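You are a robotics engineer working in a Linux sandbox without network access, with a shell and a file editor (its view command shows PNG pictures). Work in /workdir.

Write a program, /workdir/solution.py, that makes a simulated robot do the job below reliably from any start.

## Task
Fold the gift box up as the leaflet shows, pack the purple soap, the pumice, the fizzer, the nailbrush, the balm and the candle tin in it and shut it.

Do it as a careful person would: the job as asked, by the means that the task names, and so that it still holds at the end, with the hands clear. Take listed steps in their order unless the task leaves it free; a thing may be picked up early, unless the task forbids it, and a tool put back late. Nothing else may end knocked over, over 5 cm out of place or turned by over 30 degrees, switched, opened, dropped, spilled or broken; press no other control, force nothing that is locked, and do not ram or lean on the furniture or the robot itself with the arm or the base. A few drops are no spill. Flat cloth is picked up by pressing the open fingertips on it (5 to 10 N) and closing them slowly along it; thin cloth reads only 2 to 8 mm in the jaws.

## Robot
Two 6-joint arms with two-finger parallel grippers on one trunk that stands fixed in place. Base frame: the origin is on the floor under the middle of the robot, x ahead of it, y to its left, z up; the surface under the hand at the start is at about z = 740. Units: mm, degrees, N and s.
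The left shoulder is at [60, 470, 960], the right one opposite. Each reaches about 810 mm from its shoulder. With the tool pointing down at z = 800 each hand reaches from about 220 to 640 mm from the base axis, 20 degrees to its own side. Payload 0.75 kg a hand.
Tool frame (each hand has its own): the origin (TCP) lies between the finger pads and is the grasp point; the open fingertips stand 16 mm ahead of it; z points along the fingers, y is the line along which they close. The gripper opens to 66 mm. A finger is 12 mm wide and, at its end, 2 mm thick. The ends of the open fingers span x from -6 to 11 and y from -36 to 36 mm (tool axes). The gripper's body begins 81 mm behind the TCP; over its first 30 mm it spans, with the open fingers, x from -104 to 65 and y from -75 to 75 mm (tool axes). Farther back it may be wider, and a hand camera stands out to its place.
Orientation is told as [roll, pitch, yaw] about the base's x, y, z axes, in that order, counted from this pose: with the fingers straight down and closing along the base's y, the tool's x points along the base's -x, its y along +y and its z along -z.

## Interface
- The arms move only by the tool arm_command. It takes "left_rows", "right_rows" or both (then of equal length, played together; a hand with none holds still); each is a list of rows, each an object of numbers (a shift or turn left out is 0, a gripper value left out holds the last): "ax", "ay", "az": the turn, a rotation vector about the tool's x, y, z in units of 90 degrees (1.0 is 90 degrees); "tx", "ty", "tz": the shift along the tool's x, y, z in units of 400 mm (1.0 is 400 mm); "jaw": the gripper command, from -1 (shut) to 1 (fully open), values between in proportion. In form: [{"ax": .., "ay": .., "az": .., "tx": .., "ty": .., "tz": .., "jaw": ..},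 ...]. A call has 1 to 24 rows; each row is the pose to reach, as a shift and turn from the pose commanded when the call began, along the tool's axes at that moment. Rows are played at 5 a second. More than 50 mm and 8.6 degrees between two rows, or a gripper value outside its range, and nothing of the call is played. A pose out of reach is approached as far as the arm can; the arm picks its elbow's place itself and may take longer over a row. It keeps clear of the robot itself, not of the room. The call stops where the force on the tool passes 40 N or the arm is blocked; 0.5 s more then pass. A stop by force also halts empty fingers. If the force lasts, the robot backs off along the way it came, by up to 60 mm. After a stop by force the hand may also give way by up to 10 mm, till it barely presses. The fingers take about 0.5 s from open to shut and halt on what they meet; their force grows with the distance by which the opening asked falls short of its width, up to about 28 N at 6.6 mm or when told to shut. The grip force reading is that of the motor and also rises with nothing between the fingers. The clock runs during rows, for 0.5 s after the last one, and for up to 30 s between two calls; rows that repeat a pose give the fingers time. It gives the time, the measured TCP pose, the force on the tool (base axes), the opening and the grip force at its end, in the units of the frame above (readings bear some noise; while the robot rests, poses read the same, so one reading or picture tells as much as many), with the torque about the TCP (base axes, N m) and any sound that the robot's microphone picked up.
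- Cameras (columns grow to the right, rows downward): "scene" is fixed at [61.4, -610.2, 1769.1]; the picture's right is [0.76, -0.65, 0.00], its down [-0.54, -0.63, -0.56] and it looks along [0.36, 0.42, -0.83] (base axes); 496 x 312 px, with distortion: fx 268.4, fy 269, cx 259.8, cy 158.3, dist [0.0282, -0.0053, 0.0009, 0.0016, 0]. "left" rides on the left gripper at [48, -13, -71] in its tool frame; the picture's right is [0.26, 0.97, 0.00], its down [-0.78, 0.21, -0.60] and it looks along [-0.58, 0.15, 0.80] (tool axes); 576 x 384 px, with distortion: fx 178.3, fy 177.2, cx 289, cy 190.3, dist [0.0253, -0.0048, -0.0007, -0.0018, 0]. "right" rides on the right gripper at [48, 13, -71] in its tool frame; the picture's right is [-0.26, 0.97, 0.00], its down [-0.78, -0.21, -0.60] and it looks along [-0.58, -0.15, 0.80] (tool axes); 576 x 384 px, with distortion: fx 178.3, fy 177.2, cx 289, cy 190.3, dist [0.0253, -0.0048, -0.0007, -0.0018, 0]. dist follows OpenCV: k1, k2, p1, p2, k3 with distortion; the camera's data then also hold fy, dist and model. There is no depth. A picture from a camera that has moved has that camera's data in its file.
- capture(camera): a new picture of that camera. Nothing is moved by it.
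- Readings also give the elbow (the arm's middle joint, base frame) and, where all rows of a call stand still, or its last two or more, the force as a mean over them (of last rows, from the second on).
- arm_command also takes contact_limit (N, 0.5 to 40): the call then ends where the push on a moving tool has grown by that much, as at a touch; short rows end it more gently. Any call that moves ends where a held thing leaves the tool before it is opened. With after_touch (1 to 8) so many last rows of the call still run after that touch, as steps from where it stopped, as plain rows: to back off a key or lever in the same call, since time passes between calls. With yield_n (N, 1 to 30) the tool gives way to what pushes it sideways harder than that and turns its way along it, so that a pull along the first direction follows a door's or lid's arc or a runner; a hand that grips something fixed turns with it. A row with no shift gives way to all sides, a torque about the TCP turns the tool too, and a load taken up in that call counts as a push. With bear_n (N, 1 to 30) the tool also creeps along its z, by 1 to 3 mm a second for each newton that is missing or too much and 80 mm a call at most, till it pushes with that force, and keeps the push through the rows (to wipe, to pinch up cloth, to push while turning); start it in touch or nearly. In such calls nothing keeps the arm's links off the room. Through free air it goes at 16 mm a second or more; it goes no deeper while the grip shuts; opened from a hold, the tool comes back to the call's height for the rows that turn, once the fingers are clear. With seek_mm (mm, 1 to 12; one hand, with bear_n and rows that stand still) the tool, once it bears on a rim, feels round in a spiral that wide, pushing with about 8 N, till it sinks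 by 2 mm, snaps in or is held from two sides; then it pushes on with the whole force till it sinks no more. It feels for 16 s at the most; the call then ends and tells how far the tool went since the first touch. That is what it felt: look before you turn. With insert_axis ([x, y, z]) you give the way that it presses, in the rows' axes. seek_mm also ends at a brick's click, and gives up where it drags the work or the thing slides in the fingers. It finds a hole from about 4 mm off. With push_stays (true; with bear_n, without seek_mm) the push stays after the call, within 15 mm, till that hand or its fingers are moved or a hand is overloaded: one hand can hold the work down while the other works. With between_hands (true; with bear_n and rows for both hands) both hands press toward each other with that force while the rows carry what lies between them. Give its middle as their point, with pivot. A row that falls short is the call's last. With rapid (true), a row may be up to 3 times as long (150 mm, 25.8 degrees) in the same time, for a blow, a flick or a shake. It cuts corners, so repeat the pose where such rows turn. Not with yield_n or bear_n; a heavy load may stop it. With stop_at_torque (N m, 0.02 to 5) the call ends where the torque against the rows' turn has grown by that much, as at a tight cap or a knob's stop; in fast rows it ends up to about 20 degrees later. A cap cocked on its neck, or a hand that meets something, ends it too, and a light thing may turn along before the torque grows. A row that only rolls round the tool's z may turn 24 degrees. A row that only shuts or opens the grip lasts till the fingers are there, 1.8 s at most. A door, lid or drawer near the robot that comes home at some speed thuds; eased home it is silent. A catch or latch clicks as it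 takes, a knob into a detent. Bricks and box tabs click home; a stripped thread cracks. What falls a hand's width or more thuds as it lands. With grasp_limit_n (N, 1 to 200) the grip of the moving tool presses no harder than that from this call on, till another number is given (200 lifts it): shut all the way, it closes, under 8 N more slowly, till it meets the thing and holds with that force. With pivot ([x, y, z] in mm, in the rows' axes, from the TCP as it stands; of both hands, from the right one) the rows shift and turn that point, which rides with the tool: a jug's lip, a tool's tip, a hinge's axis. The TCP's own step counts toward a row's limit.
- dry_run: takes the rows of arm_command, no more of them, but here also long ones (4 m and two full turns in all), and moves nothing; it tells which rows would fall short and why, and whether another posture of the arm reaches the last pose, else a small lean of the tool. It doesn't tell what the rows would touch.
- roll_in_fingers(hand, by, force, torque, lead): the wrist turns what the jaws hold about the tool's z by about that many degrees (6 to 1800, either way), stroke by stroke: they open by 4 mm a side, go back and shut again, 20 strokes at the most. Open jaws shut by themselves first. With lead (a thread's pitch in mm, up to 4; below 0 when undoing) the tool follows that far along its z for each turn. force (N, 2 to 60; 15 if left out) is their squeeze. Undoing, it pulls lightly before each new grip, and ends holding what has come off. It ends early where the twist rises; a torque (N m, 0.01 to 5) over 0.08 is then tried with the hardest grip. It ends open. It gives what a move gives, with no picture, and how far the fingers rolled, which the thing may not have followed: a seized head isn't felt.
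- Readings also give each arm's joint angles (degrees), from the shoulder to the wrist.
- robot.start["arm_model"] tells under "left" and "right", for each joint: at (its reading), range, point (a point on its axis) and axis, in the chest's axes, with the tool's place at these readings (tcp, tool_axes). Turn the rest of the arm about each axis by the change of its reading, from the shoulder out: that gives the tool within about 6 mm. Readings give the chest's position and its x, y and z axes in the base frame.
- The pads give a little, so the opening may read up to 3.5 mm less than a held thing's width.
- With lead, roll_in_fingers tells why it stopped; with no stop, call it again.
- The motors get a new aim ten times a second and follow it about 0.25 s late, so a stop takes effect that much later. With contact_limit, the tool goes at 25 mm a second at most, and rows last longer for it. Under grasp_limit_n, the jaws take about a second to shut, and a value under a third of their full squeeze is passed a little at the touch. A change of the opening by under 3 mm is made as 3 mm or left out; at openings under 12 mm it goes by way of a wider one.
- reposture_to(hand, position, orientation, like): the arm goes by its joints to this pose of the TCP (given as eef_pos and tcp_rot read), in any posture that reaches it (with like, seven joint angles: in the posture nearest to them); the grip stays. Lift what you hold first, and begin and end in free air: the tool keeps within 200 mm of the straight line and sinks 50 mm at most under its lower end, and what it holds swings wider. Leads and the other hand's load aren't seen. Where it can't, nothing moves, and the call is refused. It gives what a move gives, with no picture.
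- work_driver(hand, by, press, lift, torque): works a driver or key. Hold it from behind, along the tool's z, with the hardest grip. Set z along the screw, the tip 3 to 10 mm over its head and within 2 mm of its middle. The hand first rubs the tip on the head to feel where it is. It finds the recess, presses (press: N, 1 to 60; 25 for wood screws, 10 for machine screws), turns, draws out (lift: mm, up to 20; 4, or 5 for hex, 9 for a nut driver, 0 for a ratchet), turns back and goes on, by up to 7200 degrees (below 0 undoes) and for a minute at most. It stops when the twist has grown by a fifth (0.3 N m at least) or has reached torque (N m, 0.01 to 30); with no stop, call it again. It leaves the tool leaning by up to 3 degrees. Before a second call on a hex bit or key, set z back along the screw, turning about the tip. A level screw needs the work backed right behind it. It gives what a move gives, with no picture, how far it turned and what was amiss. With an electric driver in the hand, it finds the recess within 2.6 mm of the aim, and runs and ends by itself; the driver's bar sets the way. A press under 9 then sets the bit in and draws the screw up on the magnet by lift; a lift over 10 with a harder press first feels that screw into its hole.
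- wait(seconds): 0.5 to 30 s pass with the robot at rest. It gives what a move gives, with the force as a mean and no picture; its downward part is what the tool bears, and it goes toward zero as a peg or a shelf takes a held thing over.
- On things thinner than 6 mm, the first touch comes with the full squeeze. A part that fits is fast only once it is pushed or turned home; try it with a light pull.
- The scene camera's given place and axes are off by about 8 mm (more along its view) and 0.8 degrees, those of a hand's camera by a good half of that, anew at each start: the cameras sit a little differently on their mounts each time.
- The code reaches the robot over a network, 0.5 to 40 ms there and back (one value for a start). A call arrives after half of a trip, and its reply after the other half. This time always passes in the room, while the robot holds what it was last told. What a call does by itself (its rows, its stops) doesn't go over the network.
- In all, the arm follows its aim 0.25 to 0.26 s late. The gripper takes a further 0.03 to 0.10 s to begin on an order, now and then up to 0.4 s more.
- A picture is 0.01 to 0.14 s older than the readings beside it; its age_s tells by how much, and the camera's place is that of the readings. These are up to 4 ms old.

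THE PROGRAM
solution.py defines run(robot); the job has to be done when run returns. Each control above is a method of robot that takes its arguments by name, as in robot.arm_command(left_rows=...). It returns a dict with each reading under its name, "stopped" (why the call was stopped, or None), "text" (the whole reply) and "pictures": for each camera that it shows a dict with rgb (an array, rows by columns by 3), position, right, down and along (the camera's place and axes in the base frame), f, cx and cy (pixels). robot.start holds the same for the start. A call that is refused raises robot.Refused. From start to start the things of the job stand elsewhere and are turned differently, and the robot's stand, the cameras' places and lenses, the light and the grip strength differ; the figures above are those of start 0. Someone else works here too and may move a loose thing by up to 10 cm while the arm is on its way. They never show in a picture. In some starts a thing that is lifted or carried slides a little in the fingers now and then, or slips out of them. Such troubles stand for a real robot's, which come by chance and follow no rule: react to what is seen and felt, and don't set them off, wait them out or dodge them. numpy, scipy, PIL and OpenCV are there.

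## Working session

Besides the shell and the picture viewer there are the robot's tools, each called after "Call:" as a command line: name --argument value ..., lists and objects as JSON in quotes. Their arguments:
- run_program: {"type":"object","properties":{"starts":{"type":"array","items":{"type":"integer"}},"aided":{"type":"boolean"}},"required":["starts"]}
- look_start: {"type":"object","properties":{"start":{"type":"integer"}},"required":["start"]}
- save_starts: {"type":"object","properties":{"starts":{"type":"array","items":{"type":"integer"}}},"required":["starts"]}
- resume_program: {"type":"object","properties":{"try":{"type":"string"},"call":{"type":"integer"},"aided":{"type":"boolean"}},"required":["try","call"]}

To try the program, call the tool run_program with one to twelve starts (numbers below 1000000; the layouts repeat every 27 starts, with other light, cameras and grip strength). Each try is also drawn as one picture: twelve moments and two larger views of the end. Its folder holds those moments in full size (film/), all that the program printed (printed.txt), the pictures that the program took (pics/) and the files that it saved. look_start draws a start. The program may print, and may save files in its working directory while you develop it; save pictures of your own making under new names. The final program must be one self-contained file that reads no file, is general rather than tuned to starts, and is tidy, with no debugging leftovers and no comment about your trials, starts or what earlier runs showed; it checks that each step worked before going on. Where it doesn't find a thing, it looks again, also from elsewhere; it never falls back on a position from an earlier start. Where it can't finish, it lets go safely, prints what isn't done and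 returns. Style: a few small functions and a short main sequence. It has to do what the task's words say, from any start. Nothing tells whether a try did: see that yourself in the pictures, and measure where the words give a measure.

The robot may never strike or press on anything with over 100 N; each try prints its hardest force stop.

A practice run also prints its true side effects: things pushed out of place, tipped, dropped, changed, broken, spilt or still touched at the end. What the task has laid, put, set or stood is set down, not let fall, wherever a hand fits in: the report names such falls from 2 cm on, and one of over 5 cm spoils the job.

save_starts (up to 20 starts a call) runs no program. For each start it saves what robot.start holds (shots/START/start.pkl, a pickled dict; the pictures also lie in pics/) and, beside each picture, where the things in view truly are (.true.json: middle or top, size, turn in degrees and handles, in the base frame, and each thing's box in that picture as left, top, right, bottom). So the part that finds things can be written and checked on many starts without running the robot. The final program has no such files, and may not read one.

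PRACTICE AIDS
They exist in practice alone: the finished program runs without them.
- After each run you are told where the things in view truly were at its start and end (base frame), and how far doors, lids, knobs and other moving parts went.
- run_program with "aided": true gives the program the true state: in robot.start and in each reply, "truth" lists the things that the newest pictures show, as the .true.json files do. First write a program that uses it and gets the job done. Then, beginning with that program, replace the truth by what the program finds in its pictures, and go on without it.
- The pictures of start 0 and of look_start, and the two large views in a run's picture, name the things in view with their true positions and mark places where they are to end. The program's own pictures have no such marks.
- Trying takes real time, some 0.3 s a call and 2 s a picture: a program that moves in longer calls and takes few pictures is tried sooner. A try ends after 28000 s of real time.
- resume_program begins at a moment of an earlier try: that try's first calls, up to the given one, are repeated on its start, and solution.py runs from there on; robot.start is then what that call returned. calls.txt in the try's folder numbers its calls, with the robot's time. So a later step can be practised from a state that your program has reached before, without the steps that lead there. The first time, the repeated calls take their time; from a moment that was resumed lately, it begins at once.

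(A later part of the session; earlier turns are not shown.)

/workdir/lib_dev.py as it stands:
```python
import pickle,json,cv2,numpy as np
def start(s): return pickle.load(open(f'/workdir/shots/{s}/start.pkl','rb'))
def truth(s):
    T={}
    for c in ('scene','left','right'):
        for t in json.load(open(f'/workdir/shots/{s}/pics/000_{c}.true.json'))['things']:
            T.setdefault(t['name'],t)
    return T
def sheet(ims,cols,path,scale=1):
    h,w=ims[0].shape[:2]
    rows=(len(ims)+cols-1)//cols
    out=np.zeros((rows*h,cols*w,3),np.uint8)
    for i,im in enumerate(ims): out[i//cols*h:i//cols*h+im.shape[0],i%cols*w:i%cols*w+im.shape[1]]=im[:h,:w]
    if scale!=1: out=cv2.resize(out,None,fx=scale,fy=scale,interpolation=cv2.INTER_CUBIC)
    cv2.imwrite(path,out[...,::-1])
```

View /workdir/v/a.png

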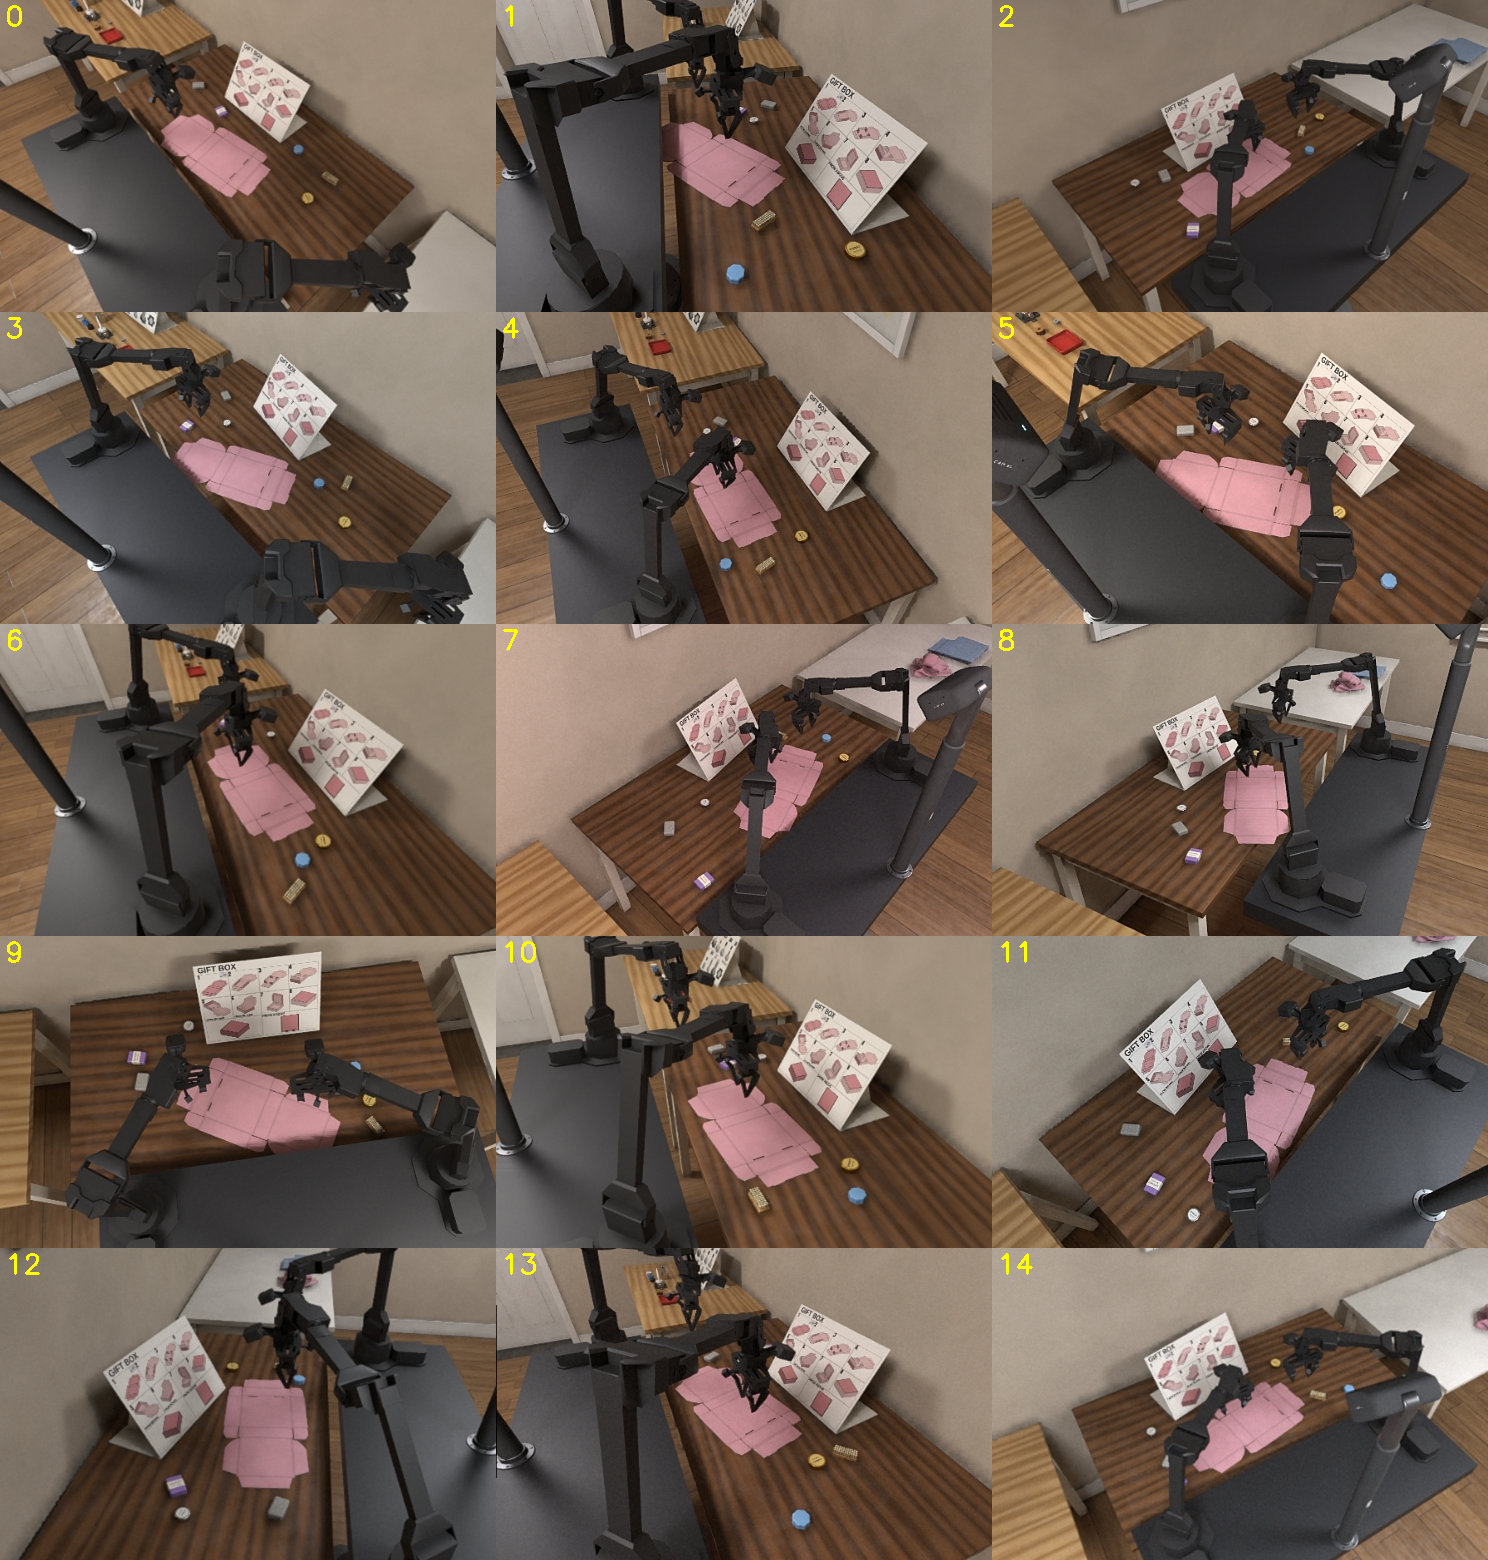

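View /workdir/v/b.png

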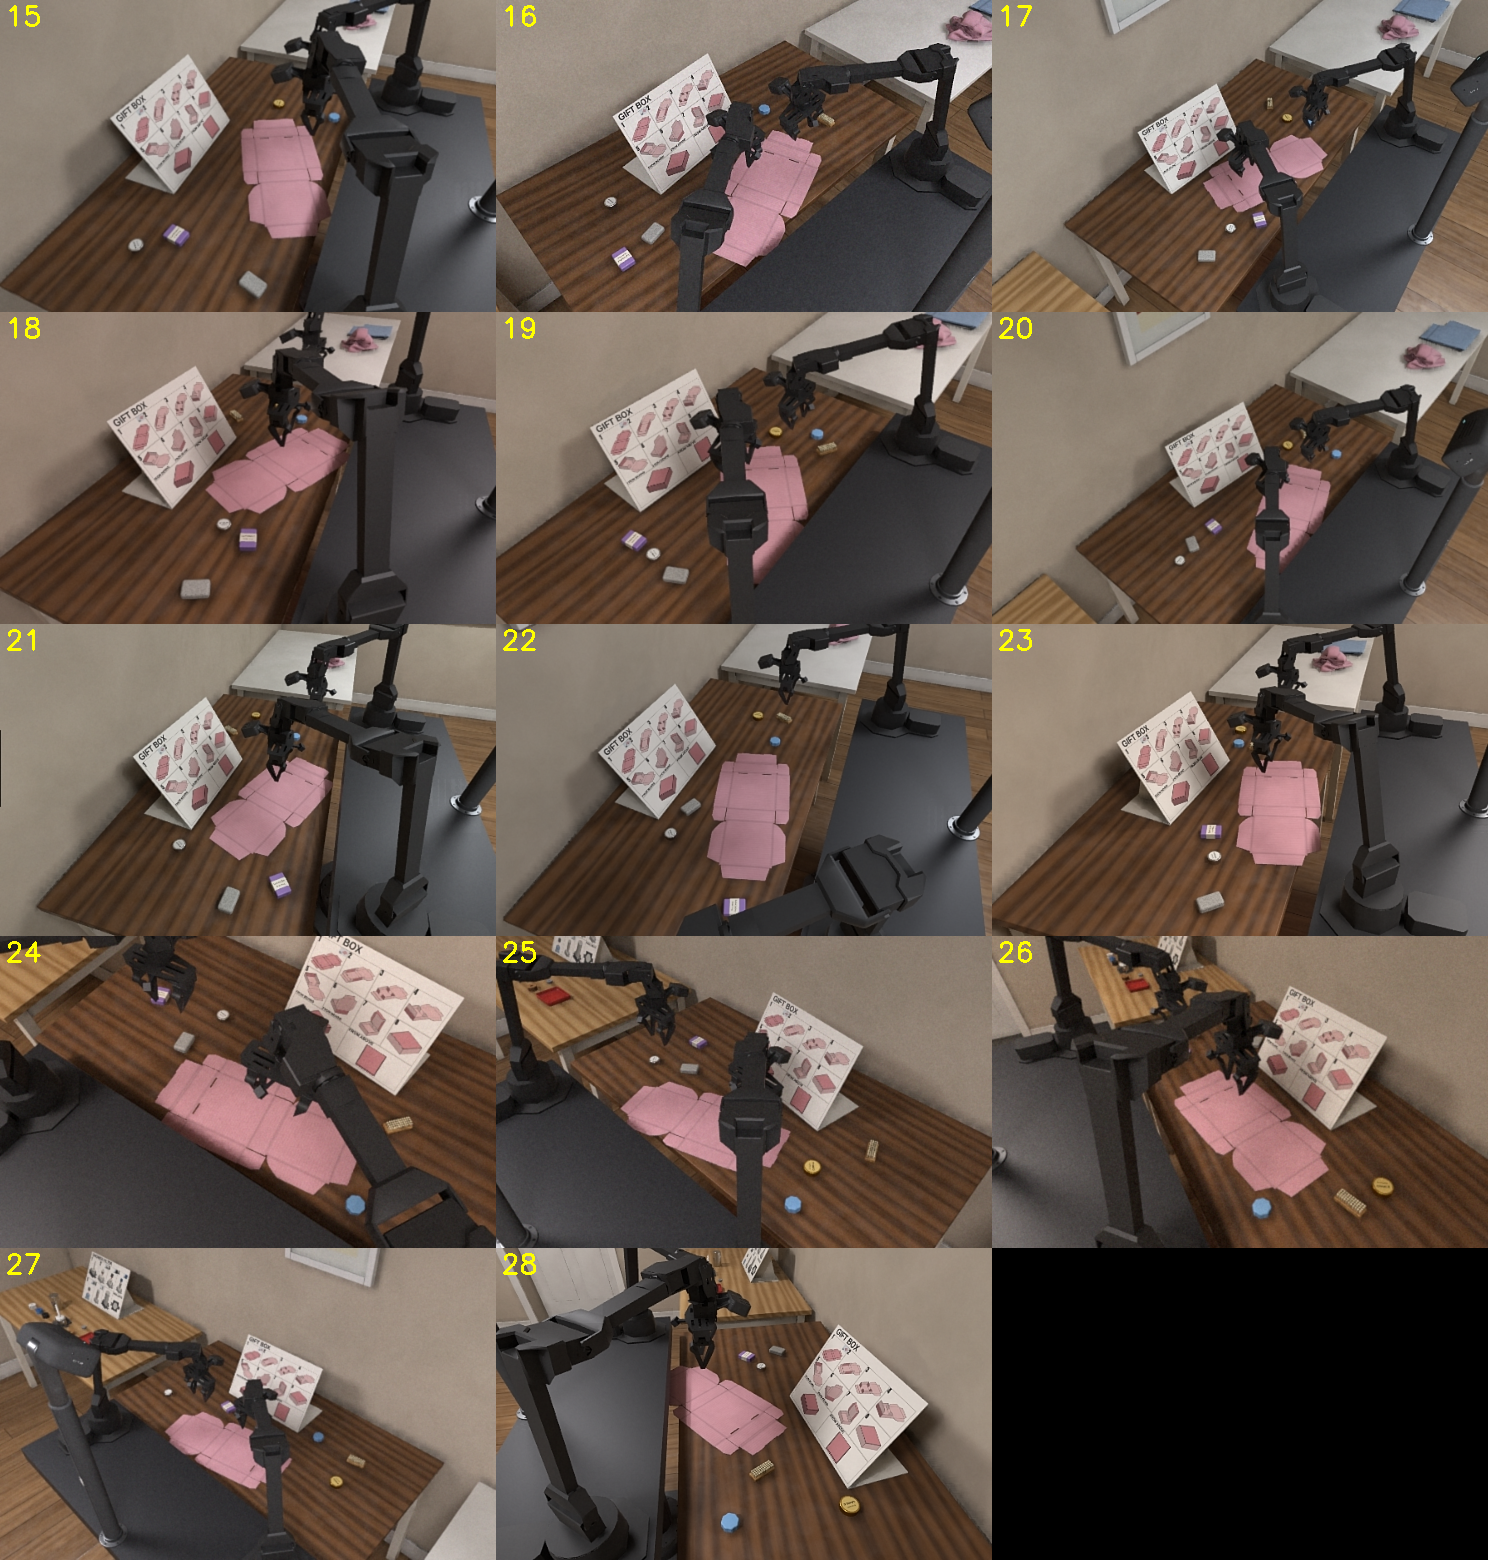

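```bash
cd /workdir; python3 -c "
from lib_dev import *
import collections
A=collections.defaultdict(lambda: collections.defaultdict(list))
for s in range(27):
    T=truth(s); b=T['gift box']
    ax=None
    for k in ('gift box back wall','gift box lid'):
        if k in T: ax=T[k]['axis']
    y=np.radians(b['yaw']); 
    R=np.array([[np.cos(y),np.sin(y),0],[-np.sin(y),np.cos(y),0],[0,0,1]])
    c=np.array(b['centre']);c[2]=740
    for k,v in T.items():
        if k.startswith('gift'):
            for f in ('centre','pivot','top'):
                if f in v: A[k][f].append(R@(np.array(v[f])-c))
            if 'handles' in v: A[k]['h'].append(R@(np.array(v['handles'][0])-c))
            if 'axis' in v: A[k]['axis'].append(R@np.array(v['axis']))
            if 'shut_open' in v: A[k]['so'].append(v['shut_open'])
            if 'now' in v: A[k]['now'].append([v['now']])
for k,v in A.items():
    print(k,len(list(v.values())[0]),{f:np.mean(x,0).round(1).tolist() for f,x in v.items()})
"
```

```text
gift box 27 {'centre': [0.0, 0.0, 1.0]}
gift box inside 27 {'top': [-0.2, 1.8, 3.0]}
gift box left back ear 18 {'centre': [-111.8, 117.0, 1.0], 'pivot': [-112.6, 88.3, 1.0], 'h': [-101.7, 139.0, 1.0], 'axis': [1.0, -0.0, 0.0], 'so': [90.0, 0.0], 'now': [0.0]}
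gift box back wall 23 {'centre': [0.1, 117.2, 1.0], 'pivot': [0.1, 91.6, 1.0], 'axis': [1.0, 0.0, 0.0], 'so': [90.0, 0.0], 'now': [0.0]}
gift box left lid wing 17 {'centre': [-102.0, 232.7, 1.0], 'pivot': [-82.1, 229.3, 1.0], 'h': [-117.0, 244.4, 1.0], 'axis': [-0.0, 1.0, 0.0], 'so': [90.0, 0.0], 'now': [0.0]}
gift box left side 16 {'centre': [-112.2, -0.2, 1.0], 'pivot': [-86.7, -0.3, 1.0], 'axis': [-0.0, 1.0, 0.0], 'so': [90.0, 0.0], 'now': [0.0]}
gift box lid 22 {'centre': [-0.2, 229.3, 1.0], 'pivot': [-0.1, 142.6, 1.0], 'axis': [1.0, 0.0, 0.0], 'so': [90.0, 0.0], 'now': [0.0]}
gift box right back ear 12 {'centre': [112.2, 116.8, 1.0], 'pivot': [112.8, 88.1, 1.0], 'h': [107.9, 138.5, 1.0], 'axis': [1.0, 0.0, 0.0], 'so': [90.0, 0.0], 'now': [0.0]}
gift box right lid wing 17 {'centre': [101.9, 232.8, 1.0], 'pivot': [82.0, 229.4, 1.0], 'h': [117.0, 244.5, 1.0], 'axis': [0.0, -1.0, 0.0], 'so': [90.0, 0.0], 'now': [0.0]}
gift box lid flap 10 {'centre': [-0.0, 336.6, 1.0], 'pivot': [-0.0, 315.6, 1.0], 'h': [0.1, 350.7, 1.0], 'axis': [1.0, 0.0, 0.0], 'so': [90.0, 0.0], 'now': [0.0]}
gift box left front ear 20 {'centre': [-112.0, -117.6, 1.0], 'pivot': [-112.8, -88.3, 1.0], 'h': [-101.7, -140.4, 1.0], 'axis': [-1.0, -0.0, 0.0], 'so': [90.0, 0.0], 'now': [0.0]}
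gift box right side 7 {'centre': [112.2, -0.0, 1.0], 'pivot': [86.5, 0.1, 1.0], 'axis': [0.0, -1.0, 0.0], 'so': [90.0, 0.0], 'now': [0.0]}
gift box front wall 19 {'centre': [0.1, -117.2, 1.0], 'pivot': [0.1, -91.5, 1.0], 'axis': [-1.0, -0.0, 0.0], 'so': [90.0, 0.0], 'now': [0.0]}
gift box wall top 15 {'centre': [0.2, -146.1, 1.0], 'pivot': [0.1, -142.5, 1.0], 'axis': [-1.0, -0.0, 0.0], 'so': [90.0, 0.0], 'now': [0.0]}
gift box inner wall 13 {'centre': [0.1, -174.5, 1.0], 'pivot': [-0.0, -149.4, 1.0], 'h': [0.0, -191.7, 1.0], 'axis': [-1.0, -0.0, 0.0], 'so': [90.0, 0.0], 'now': [0.0]}
gift box right front ear 11 {'centre': [111.9, -117.3, 1.0], 'pivot': [112.8, -88.2, 1.0], 'h': [107.8, -140.1, 1.0], 'axis': [-1.0, -0.0, 0.0], 'so': [90.0, 0.0], 'now': [0.0]}
```

Call:
look_start --start 9

```text
clock: 0.0
left_eef_pos: [345.6, 279.8, 1066.1]
left_tcp_rot: [0.4, 0.7, -0.1]
left_ft_force: [0.6, 0.3, 0.1]
left_torque: [-0.01, -0.02, 0.03]
left_width: 66.1
left_finger_force: 0.2
left_joint angles: [33.6, -2.6, 0.0, 91.9, 0.0, 91.5, 33.5]
left_elbow: [98.0, 443.8, 1262.0]
right_eef_pos: [280.1, -68.2, 1048.8]
right_tcp_rot: [-0.8, 0.4, 0.4]
right_ft_force: [0.6, 0.4, 0.4]
right_torque: [0.01, -0.02, -0.02]
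right_width: 66.1
right_finger_force: 0.1
right_joint angles: [61.3, 21.0, 0.0, 63.3, 0.0, 96.6, 60.9]
right_elbow: [137.9, -326.9, 1218.9]
chest position: [-0.1, -0.1, 959.9]
chest axes: [[1.0, 0.0, 0.0], [0.0, 1.0, 0.0], [0.0, 0.0, 1.0]]
pictures: runs/003_start9/pics/000_scene.png, runs/003_start9/pics/000_right.png, runs/003_start9/pics/000_left.png
```

View /workdir/runs/003_start9/pics/000_left.png

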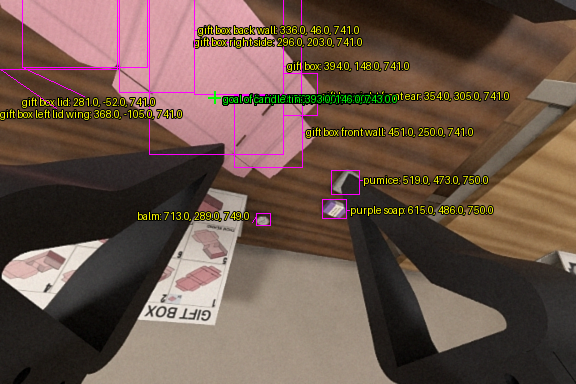

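```bash
cd /workdir; pip list 2>/dev/null | head -50; cat > solution.py <<'E'
import numpy as np, os, sys, time
from scipy.spatial.transform import Rotation as Rot, Slerp
R0=np.diag([-1.,1,-1])
def rpy(r): return Rot.from_euler('xyz',r,degrees=True).as_matrix()@R0
class Arm:
    def __init__(s,robot,side):
        s.robot=robot; s.side=side; s.read(robot.start); s.cp=s.p.copy(); s.cR=s.R.copy()
    def read(s,r):
        s.p=np.array(r[s.side+'_eef_pos']); s.R=rpy(r[s.side+'_tcp_rot']); s.last=r
    def move(s,p,R,jaw=None,step=40,**kw):
        p=np.array(p,float)
        while True:
            d=s.cR.T@(p-s.cp); w=Rot.from_matrix(s.cR.T@R).as_rotvec(degrees=True)
            n=max(1,int(np.ceil(max(np.linalg.norm(d)/step,np.linalg.norm(w)/8))))
            m=min(n,24)
            rows=[]
            for i in range(1,m+1):
                f=i/n
                row=dict(zip(('tx','ty','tz','ax','ay','az'),map(float,np.r_[d*f/400,w*f/90])))
                if jaw is not None: row['jaw']=jaw
                rows.append(row)
            r=s.robot.arm_command(**{s.side+'_rows':rows},**kw)
            s.cp=s.cp+s.cR@d*f; s.cR=s.cR@Rot.from_rotvec(w*f,degrees=True).as_matrix()
            s.read(r)
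            print(s.side,'cmd',s.cp.round(1),'err',(s.p-s.cp).round(1),Rot.from_matrix(s.R@s.cR.T).as_rotvec(degrees=True).round(1),r[s.side+'_ft_force'],r['stopped'],list(r['pictures']))
            if m==n or r['stopped']: return r
def run(robot):
    print(os.getcwd(),os.listdir('.'),sys.version,[k for k in dir(robot) if k[0]!='_'])
    print(robot.start.keys())
    L=Arm(robot,'left');Rr=Arm(robot,'right')
    r=L.move([520,100,930],rpy([0,-20,-10]))
    print(r['text'])
    r=robot.capture(camera='left'); print(r['text'],r.keys())
    L.move([600,120,900],rpy([0,-30,-20]))
    robot.capture(camera='left')
    L.move([330,130,900],rpy([0,30,0]))
    robot.capture(camera='left')
    L.move([330,200,850],rpy([0,30,0]),jaw=-1)
    robot.capture(camera='left')
    L.move([330,400,1000],rpy([0,0,0]))
    Rr.move([400,-100,850],rpy([0,30,0]))
    robot.capture(camera='right')
    r=Rr.move([420,-170,780],rpy([0,0,90]))
    robot.capture(camera='right')
    robot.capture(camera='scene')
    print(r.get('truth'))
E
```

```text
(no output)
```

Call:
run_program --starts '[0]' --aided true

```text
start 0: the program ran to its end; ended at 15 s after 14 calls; force stops 0; side effects: none; picture: runs/004_start0/film.png
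truly, at the start (base frame, mm): gift box middle [390.0, 13.0, 741.0], turned 12.0 degrees; purple soap middle [550.0, 255.0, 750.0], turned 81.0 degrees; gift box inside top [389.0, 14.0, 743.0], turned 12.0 degrees; pumice middle [572.0, 496.0, 750.0], turned 145.0 degrees; fizzer middle [681.0, -171.0, 749.0], turned 29.0 degrees; nailbrush middle [674.0, -369.0, 751.0], turned 100.0 degrees; balm middle [423.0, 543.0, 749.0], turned 128.0 degrees; candle tin middle [529.0, -372.0, 749.0], turned -107.0 degrees; gift box left back ear middle [256.0, 104.0, 741.0], turned to 0.0 degrees (shut 90.0, open 0.0); gift box back wall middle [365.0, 127.0, 741.0], turned to -0.0 degrees (shut 90.0, open 0.0); gift box left lid wing middle [242.0, 219.0, 741.0], turned to 0.0 degrees (shut 90.0, open 0.0); gift box left side middle [280.0, -11.0, 741.0], turned to 0.0 degrees (shut 90.0, open 0.0); gift box lid middle [342.0, 237.0, 741.0], turned to 0.0 degrees (shut 90.0, open 0.0); gift box right back ear middle [475.0, 150.0, 741.0], turned to 0.0 degrees (shut 90.0, open 0.0); gift box right lid wing middle [441.0, 261.0, 741.0], turned to 0.0 degrees (shut 90.0, open 0.0); gift box lid flap middle [320.0, 342.0, 741.0], turned to 0.0 degrees (shut 90.0, open 0.0)
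truly, at the end (base frame, mm): gift box middle [390.0, 13.0, 741.0], turned 12.0 degrees; purple soap middle [550.0, 255.0, 750.0], turned 81.0 degrees; gift box inside top [389.0, 14.0, 743.0], turned 12.0 degrees; pumice middle [572.0, 496.0, 750.0], turned 145.0 degrees; fizzer middle [681.0, -171.0, 749.0], turned 29.0 degrees; nailbrush middle [674.0, -369.0, 751.0], turned 100.0 degrees; balm middle [423.0, 543.0, 749.0], turned 128.0 degrees; candle tin middle [529.0, -372.0, 749.0], turned -107.0 degrees; gift box inner wall middle [426.0, -158.0, 741.0], turned to 0.0 degrees (shut 90.0, open 0.0); gift box wall top middle [420.0, -130.0, 741.0], turned to -0.0 degrees (shut 90.0, open 0.0); gift box front wall middle [414.0, -102.0, 741.0], turned to -0.0 degrees (shut 90.0, open 0.0); gift box left front ear middle [304.0, -126.0, 741.0], turned to -0.0 degrees (shut 90.0, open 0.0); gift box right front ear middle [524.0, -79.0, 741.0], turned to -0.0 degrees (shut 90.0, open 0.0); gift box left side middle [280.0, -11.0, 741.0], turned to 0.0 degrees (shut 90.0, open 0.0); gift box right side middle [499.0, 36.0, 741.0], turned to 0.0 degrees (shut 90.0, open 0.0); gift box lid flap middle [320.0, 342.0, 741.0], turned to 0.0 degrees (shut 90.0, open 0.0)
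truly, parts that move: gift box left back ear turns from 90 (shut) to 0 (open) degrees: 0 at the start, 0 to 0 on the way, 0 at the end; gift box back wall turns from 90 (shut) to 0 (open) degrees: -0 at the start, -0 to -0 on the way, -0 at the end; gift box left lid wing turns from 90 (shut) to 0 (open) degrees: 0 at the start, 0 to 0 on the way, 0 at the end; gift box left side turns from 90 (shut) to 0 (open) degrees: 0 at the start, 0 to 0 on the way, 0 at the end; gift box lid turns from 90 (shut) to 0 (open) degrees: 0 at the start, 0 to 0 on the way, 0 at the end; gift box right back ear turns from 90 (shut) to 0 (open) degrees: 0 at the start, 0 to 0 on the way, 0 at the end; gift box right lid wing turns from 90 (shut) to 0 (open) degrees: 0 at the start, 0 to 0 on the way, 0 at the end; gift box lid flap turns from 90 (shut) to 0 (open) degrees: 0 at the start, 0 to 0 on the way, 0 at the end
 255.0, 750.0], 'size': [62.0, 44.0, 20.0], 'yaw': 81.0, 'tilt': 0, 'foot_top_z': [740.0, 760.0]}, {'name': 'gift box inside', 'top': [389.0, 14.0, 743.0], 'size': [146.0, 146.0], 'yaw': 12.0}, {'name': 'pumice', 'centre': [572.0, 496.0, 750.0], 'size': [66.0, 42.0, 21.0], 'yaw': 145.0, 'tilt': 0, 'foot_top_z': [740.0, 761.0]}, {'name': 'fizzer', 'centre': [681.0, -171.0, 749.0], 'size': [44.0, 44.0, 19.0], 'yaw': 29.0, 'tilt': 0, 'foot_top_z': [740.0, 759.0]}, {'name': 'nailbrush', 'centre': [674.0, -369.0, 751.0], 'size': [72.0, 30.0, 23.0], 'yaw': 100.0, 'tilt': 0, 'foot_top_z': [740.0, 763.0]}, {'name': 'balm', 'centre': [423.0, 543.0, 749.0], 'size': [40.0, 40.0, 19.0], 'yaw': 128.0, 'tilt': 0, 'foot_top_z': [740.0, 759.0]}, {'name': 'candle tin', 'centre': [529.0, -372.0, 749.0], 'size': [50.0, 50.0, 19.0], 'yaw': -107.0, 'tilt': 0, 'foot_top_z': [740.0, 759.0]}, {'name':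 'gift box inner wall', 'centre': [426.0, -158.0, 741.0], 'handles': [[429.0, -175.0, 741.0]], 'moves': 'turns', 'axis': [-0.98, -0.21, 0.0], 'pivot': [421.0, -134.0, 741.0], 'now': 0.0, 'shut_open': [90.0, 0.0]}, {'name': 'gift box wall top', 'centre': [420.0, -130.0, 741.0], 'moves': 'turns', 'axis': [-0.98, -0.21, 0.0], 'pivot': [419.0, -127.0, 741.0], 'now': -0.0, 'shut_open': [90.0, 0.0]}, {'name': 'gift box front wall', 'centre': [414.0, -102.0, 741.0], 'moves': 'turns', 'axis': [-0.98, -0.21, 0.0], 'pivot': [409.0, -77.0, 741.0], 'now': -0.0, 'shut_open': [90.0, 0.0]}, {'name': 'gift box left front ear', 'centre': [304.0, -126.0, 741.0], 'handles': [[319.0, -146.0, 741.0]], 'moves': 'turns', 'axis': [-0.98, -0.21, 0.0], 'pivot': [298.0, -97.0, 741.0], 'now': -0.0, 'shut_open': [90.0, 0.0]}, {'name': 'gift box right front ear', 'centre': [524.0, -79.0, 741.0], 'handles': [[524.0, -102.0, 741.0]], 'moves': 'turns', 'axis': [-0.98, -0.21, 0.0], 'pivot': [518.0, -50.0, 741.0], 'now': -0.0, 'shut_open': [90.0, 0.0]}, {'name': 'gift box left side', 'centre': [280.0, -11.0, 741.0], 'moves': 'turns', 'axis': [-0.21, 0.98, 0.0], 'pivot': [305.0, -5.0, 741.0], 'now': 0.0, 'shut_open': [90.0, 0.0]}, {'name': 'gift box right side', 'centre': [499.0, 36.0, 741.0], 'moves': 'turns', 'axis': [0.21, -0.98, 0.0], 'pivot': [474.0, 30.0, 741.0], 'now': 0.0, 'shut_open': [90.0, 0.0]}, {'name': 'gift box lid flap', 'centre': [320.0, 342.0, 741.0], 'handles': [[317.0, 356.0, 741.0]], 'moves': 'turns', 'axis': [0.98, 0.21, 0.0], 'pivot': [324.0, 321.0, 741.0], 'now': 0.0, 'shut_open': [90.0, 0.0]}]
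```

```bash
cd /workdir; ls -R runs/004_start0; cut -c1-700 runs/004_start0/printed.txt; cut -c1-600 runs/004_start0/calls.txt; python3 -m pip list 2>/dev/null; python3 -c "
import pkgutil;print([m.name for m in pkgutil.iter_modules() if 'site' in m.module_finder.path or 'dist' in m.module_finder.path])"; which gcc g++ cc
```

```text
runs/004_start0:
calls.txt
film
film.png
pics
printed.txt
solution.py

runs/004_start0/film:
00_0s.png
01_0s.png
02_5s.png
03_5s.png
04_5s.png
05_12s.png
06_12s.png
07_15s.png
08_15s.png
09_15s.png
10_15s.png
11_15s.png

runs/004_start0/pics:
000_left.json
000_left.png
000_right.json
000_right.png
000_scene.json
000_scene.png
002_left.json
002_left.png
004_left.json
004_left.png
007_left.json
007_left.png
009_left.json
009_left.png
013_right.json
013_right.png
015_right.json
015_right.png
016_scene.json
016_scene.png
/workdir/runs/004_start0 ['.link', 'solution.py', 'printed.txt', 'pics'] 3.13.15 (main, Aug  5 2026, 12:25:43) [GCC 15.3.0] ['Refused', 'start']
dict_keys(['stopped', 'text', 'clock', 'left_eef_pos', 'left_tcp_rot', 'left_ft_force', 'left_torque', 'left_width', 'left_finger_force', 'left_joint angles', 'left_elbow', 'right_eef_pos', 'right_tcp_rot', 'right_ft_force', 'right_torque', 'right_width', 'right_finger_force', 'right_joint angles', 'right_elbow', 'chest position', 'chest axes', 'truth', 'pictures', 'arm_model'])
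left cmd [520. 100. 930.] err [-2.7  1.3  0.4] [0.2 1.1 0.3] [-6.5, 6.1, -0.5] None []
clock: 2.1
left_eef_pos: [517.3, 101.3, 930.4]
left_tcp_rot: [0.0, -18.9, -9.7]
left_ft_force: [-6.5, 6.1, -0.5]
left_torque: [0.09, 0.2, 0.06]
left_width: 66.0
left_finger_force: 0.2
left_joint angles: [42.2, 38.8, 0.0, 58.3, -10.8, 67.2, 35.2]
left_elbow: [234.0, 312.1, 1157.0]
right_eef_pos: [345.4, -691.6, 972.3]
right_tcp_rot: [0.8, 1.3, -0.1]
right_ft_force: [-0.5, -0.7, 0.3]
right_torque: [0.0, -0.01, 0.01]
right_width: 66.0
right_finger_force: 0.1
right_joint angles: [-37.7, 3.7, 0.0, 102.5, -0.2, 75.3, -37.6]
right_elbow: [122.1, -518.0, 1256.0]
left joints allow a turn about the tool's z of: [210.0, -140.0]
chest position: [-0.2, 0.1, 959.8]
chest axes: [[1.0, 0.0, 0.0], [0.0, 1.0, 0.0], [0.0, 0.0, 1.0]]
taken dict_keys(['stopped', 'text', 'taken', 'truth', 'pictures'])
left cmd [600. 120. 900.] err [-2.6  2.7 -1.7] [0.2 1.  0.5] [-8.5, 6.3, 0.0] None []
left cmd [330. 130. 900.] err [ 2.8 -0.7 -7. ] [ 0.3  0.1 -0.2] [6.4, -7.2, -2.2] None []
left cmd [330. 200. 850.] err [-1.1 -1.7 -4.9] [0.2 0.7 0.1] [6.5, -4.2, -1.8] None []
left cmd [ 330.  400. 1000.] err [ 2.3 -4.1 -2.6] [-0.8  0.4 -0.1] [4.8, -0.4, 1.3] None []
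right cmd [ 400. -100.  850.] err [ 1.9 -6.3 -7.2] [-1.5 -0.2  0. ] [-9.5, -8.0, -0.3] None []
right cmd [ 420. -170.  780.] err [ -0.2  -6.7 -12.8] [-2.   0.7 -0. ] [6.1, 4.9, -3.8] None []
[{'name': 'gift box', 'centre': [390.0, 13.0, 741.0], 'size': [173.0, 183.0, 3.0], 'yaw': 12.0, 'tilt': 0, 'foot_top_z': [740.0, 743.0]}, {'name': 'purple soap', 'centre': [550.0, 255.0, 750.0], 'size': [62.0, 44.0, 20.0], 'yaw': 81.0, 'tilt': 0, 'foot_top_z': [740.0, 760.0]}, {'name': 'gift box inside', 'top': [389.0, 14.0, 743.0], 'size': [146.0, 146.0], 'yaw': 12.0}, {'name': 'pumice', 'centre': [572.0, 496.0, 750.0], 'size': [66.0, 42.0, 21.0], 'yaw': 145.0, 'tilt': 0, 'foot_top_z': [740.0, 761.0]}, {'name': 'fizzer', 'centre': [681.0, -171.0, 749.0], 'size': [44.0, 44.0, 19.0], 'yaw': 29.0, 'tilt': 0, 'foot_top_z': [740.0, 759.0]}, {'name': 'nailbrush', 'centre': [674.0, -369.0, 751.0],
1 2.1 s arm_command
2 2.1 s capture
3 3.3 s arm_command
4 3.3 s capture
5 5.4 s arm_command
6 5.4 s capture
7 6.5 s arm_command
8 6.5 s capture
9 8.4 s arm_command
10 12.2 s arm_command
11 12.3 s capture
12 15.2 s arm_command
13 15.2 s capture
14 15.2 s capture
['OpenGL', 'PIL', 'absl', 'etils', 'fsspec', 'glfw', 'importlib_resources', 'mujoco', 'numpy', 'scipy', 'typing_extensions', 'zipp']
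which: no gcc in (/usr/local/sbin:/usr/local/bin:/usr/sbin:/usr/bin:/sbin:/bin)
which: no g++ in (/usr/local/sbin:/usr/local/bin:/usr/sbin:/usr/bin:/sbin:/bin)
which: no cc in (/usr/local/sbin:/usr/local/bin:/usr/sbin:/usr/bin:/sbin:/bin)
```

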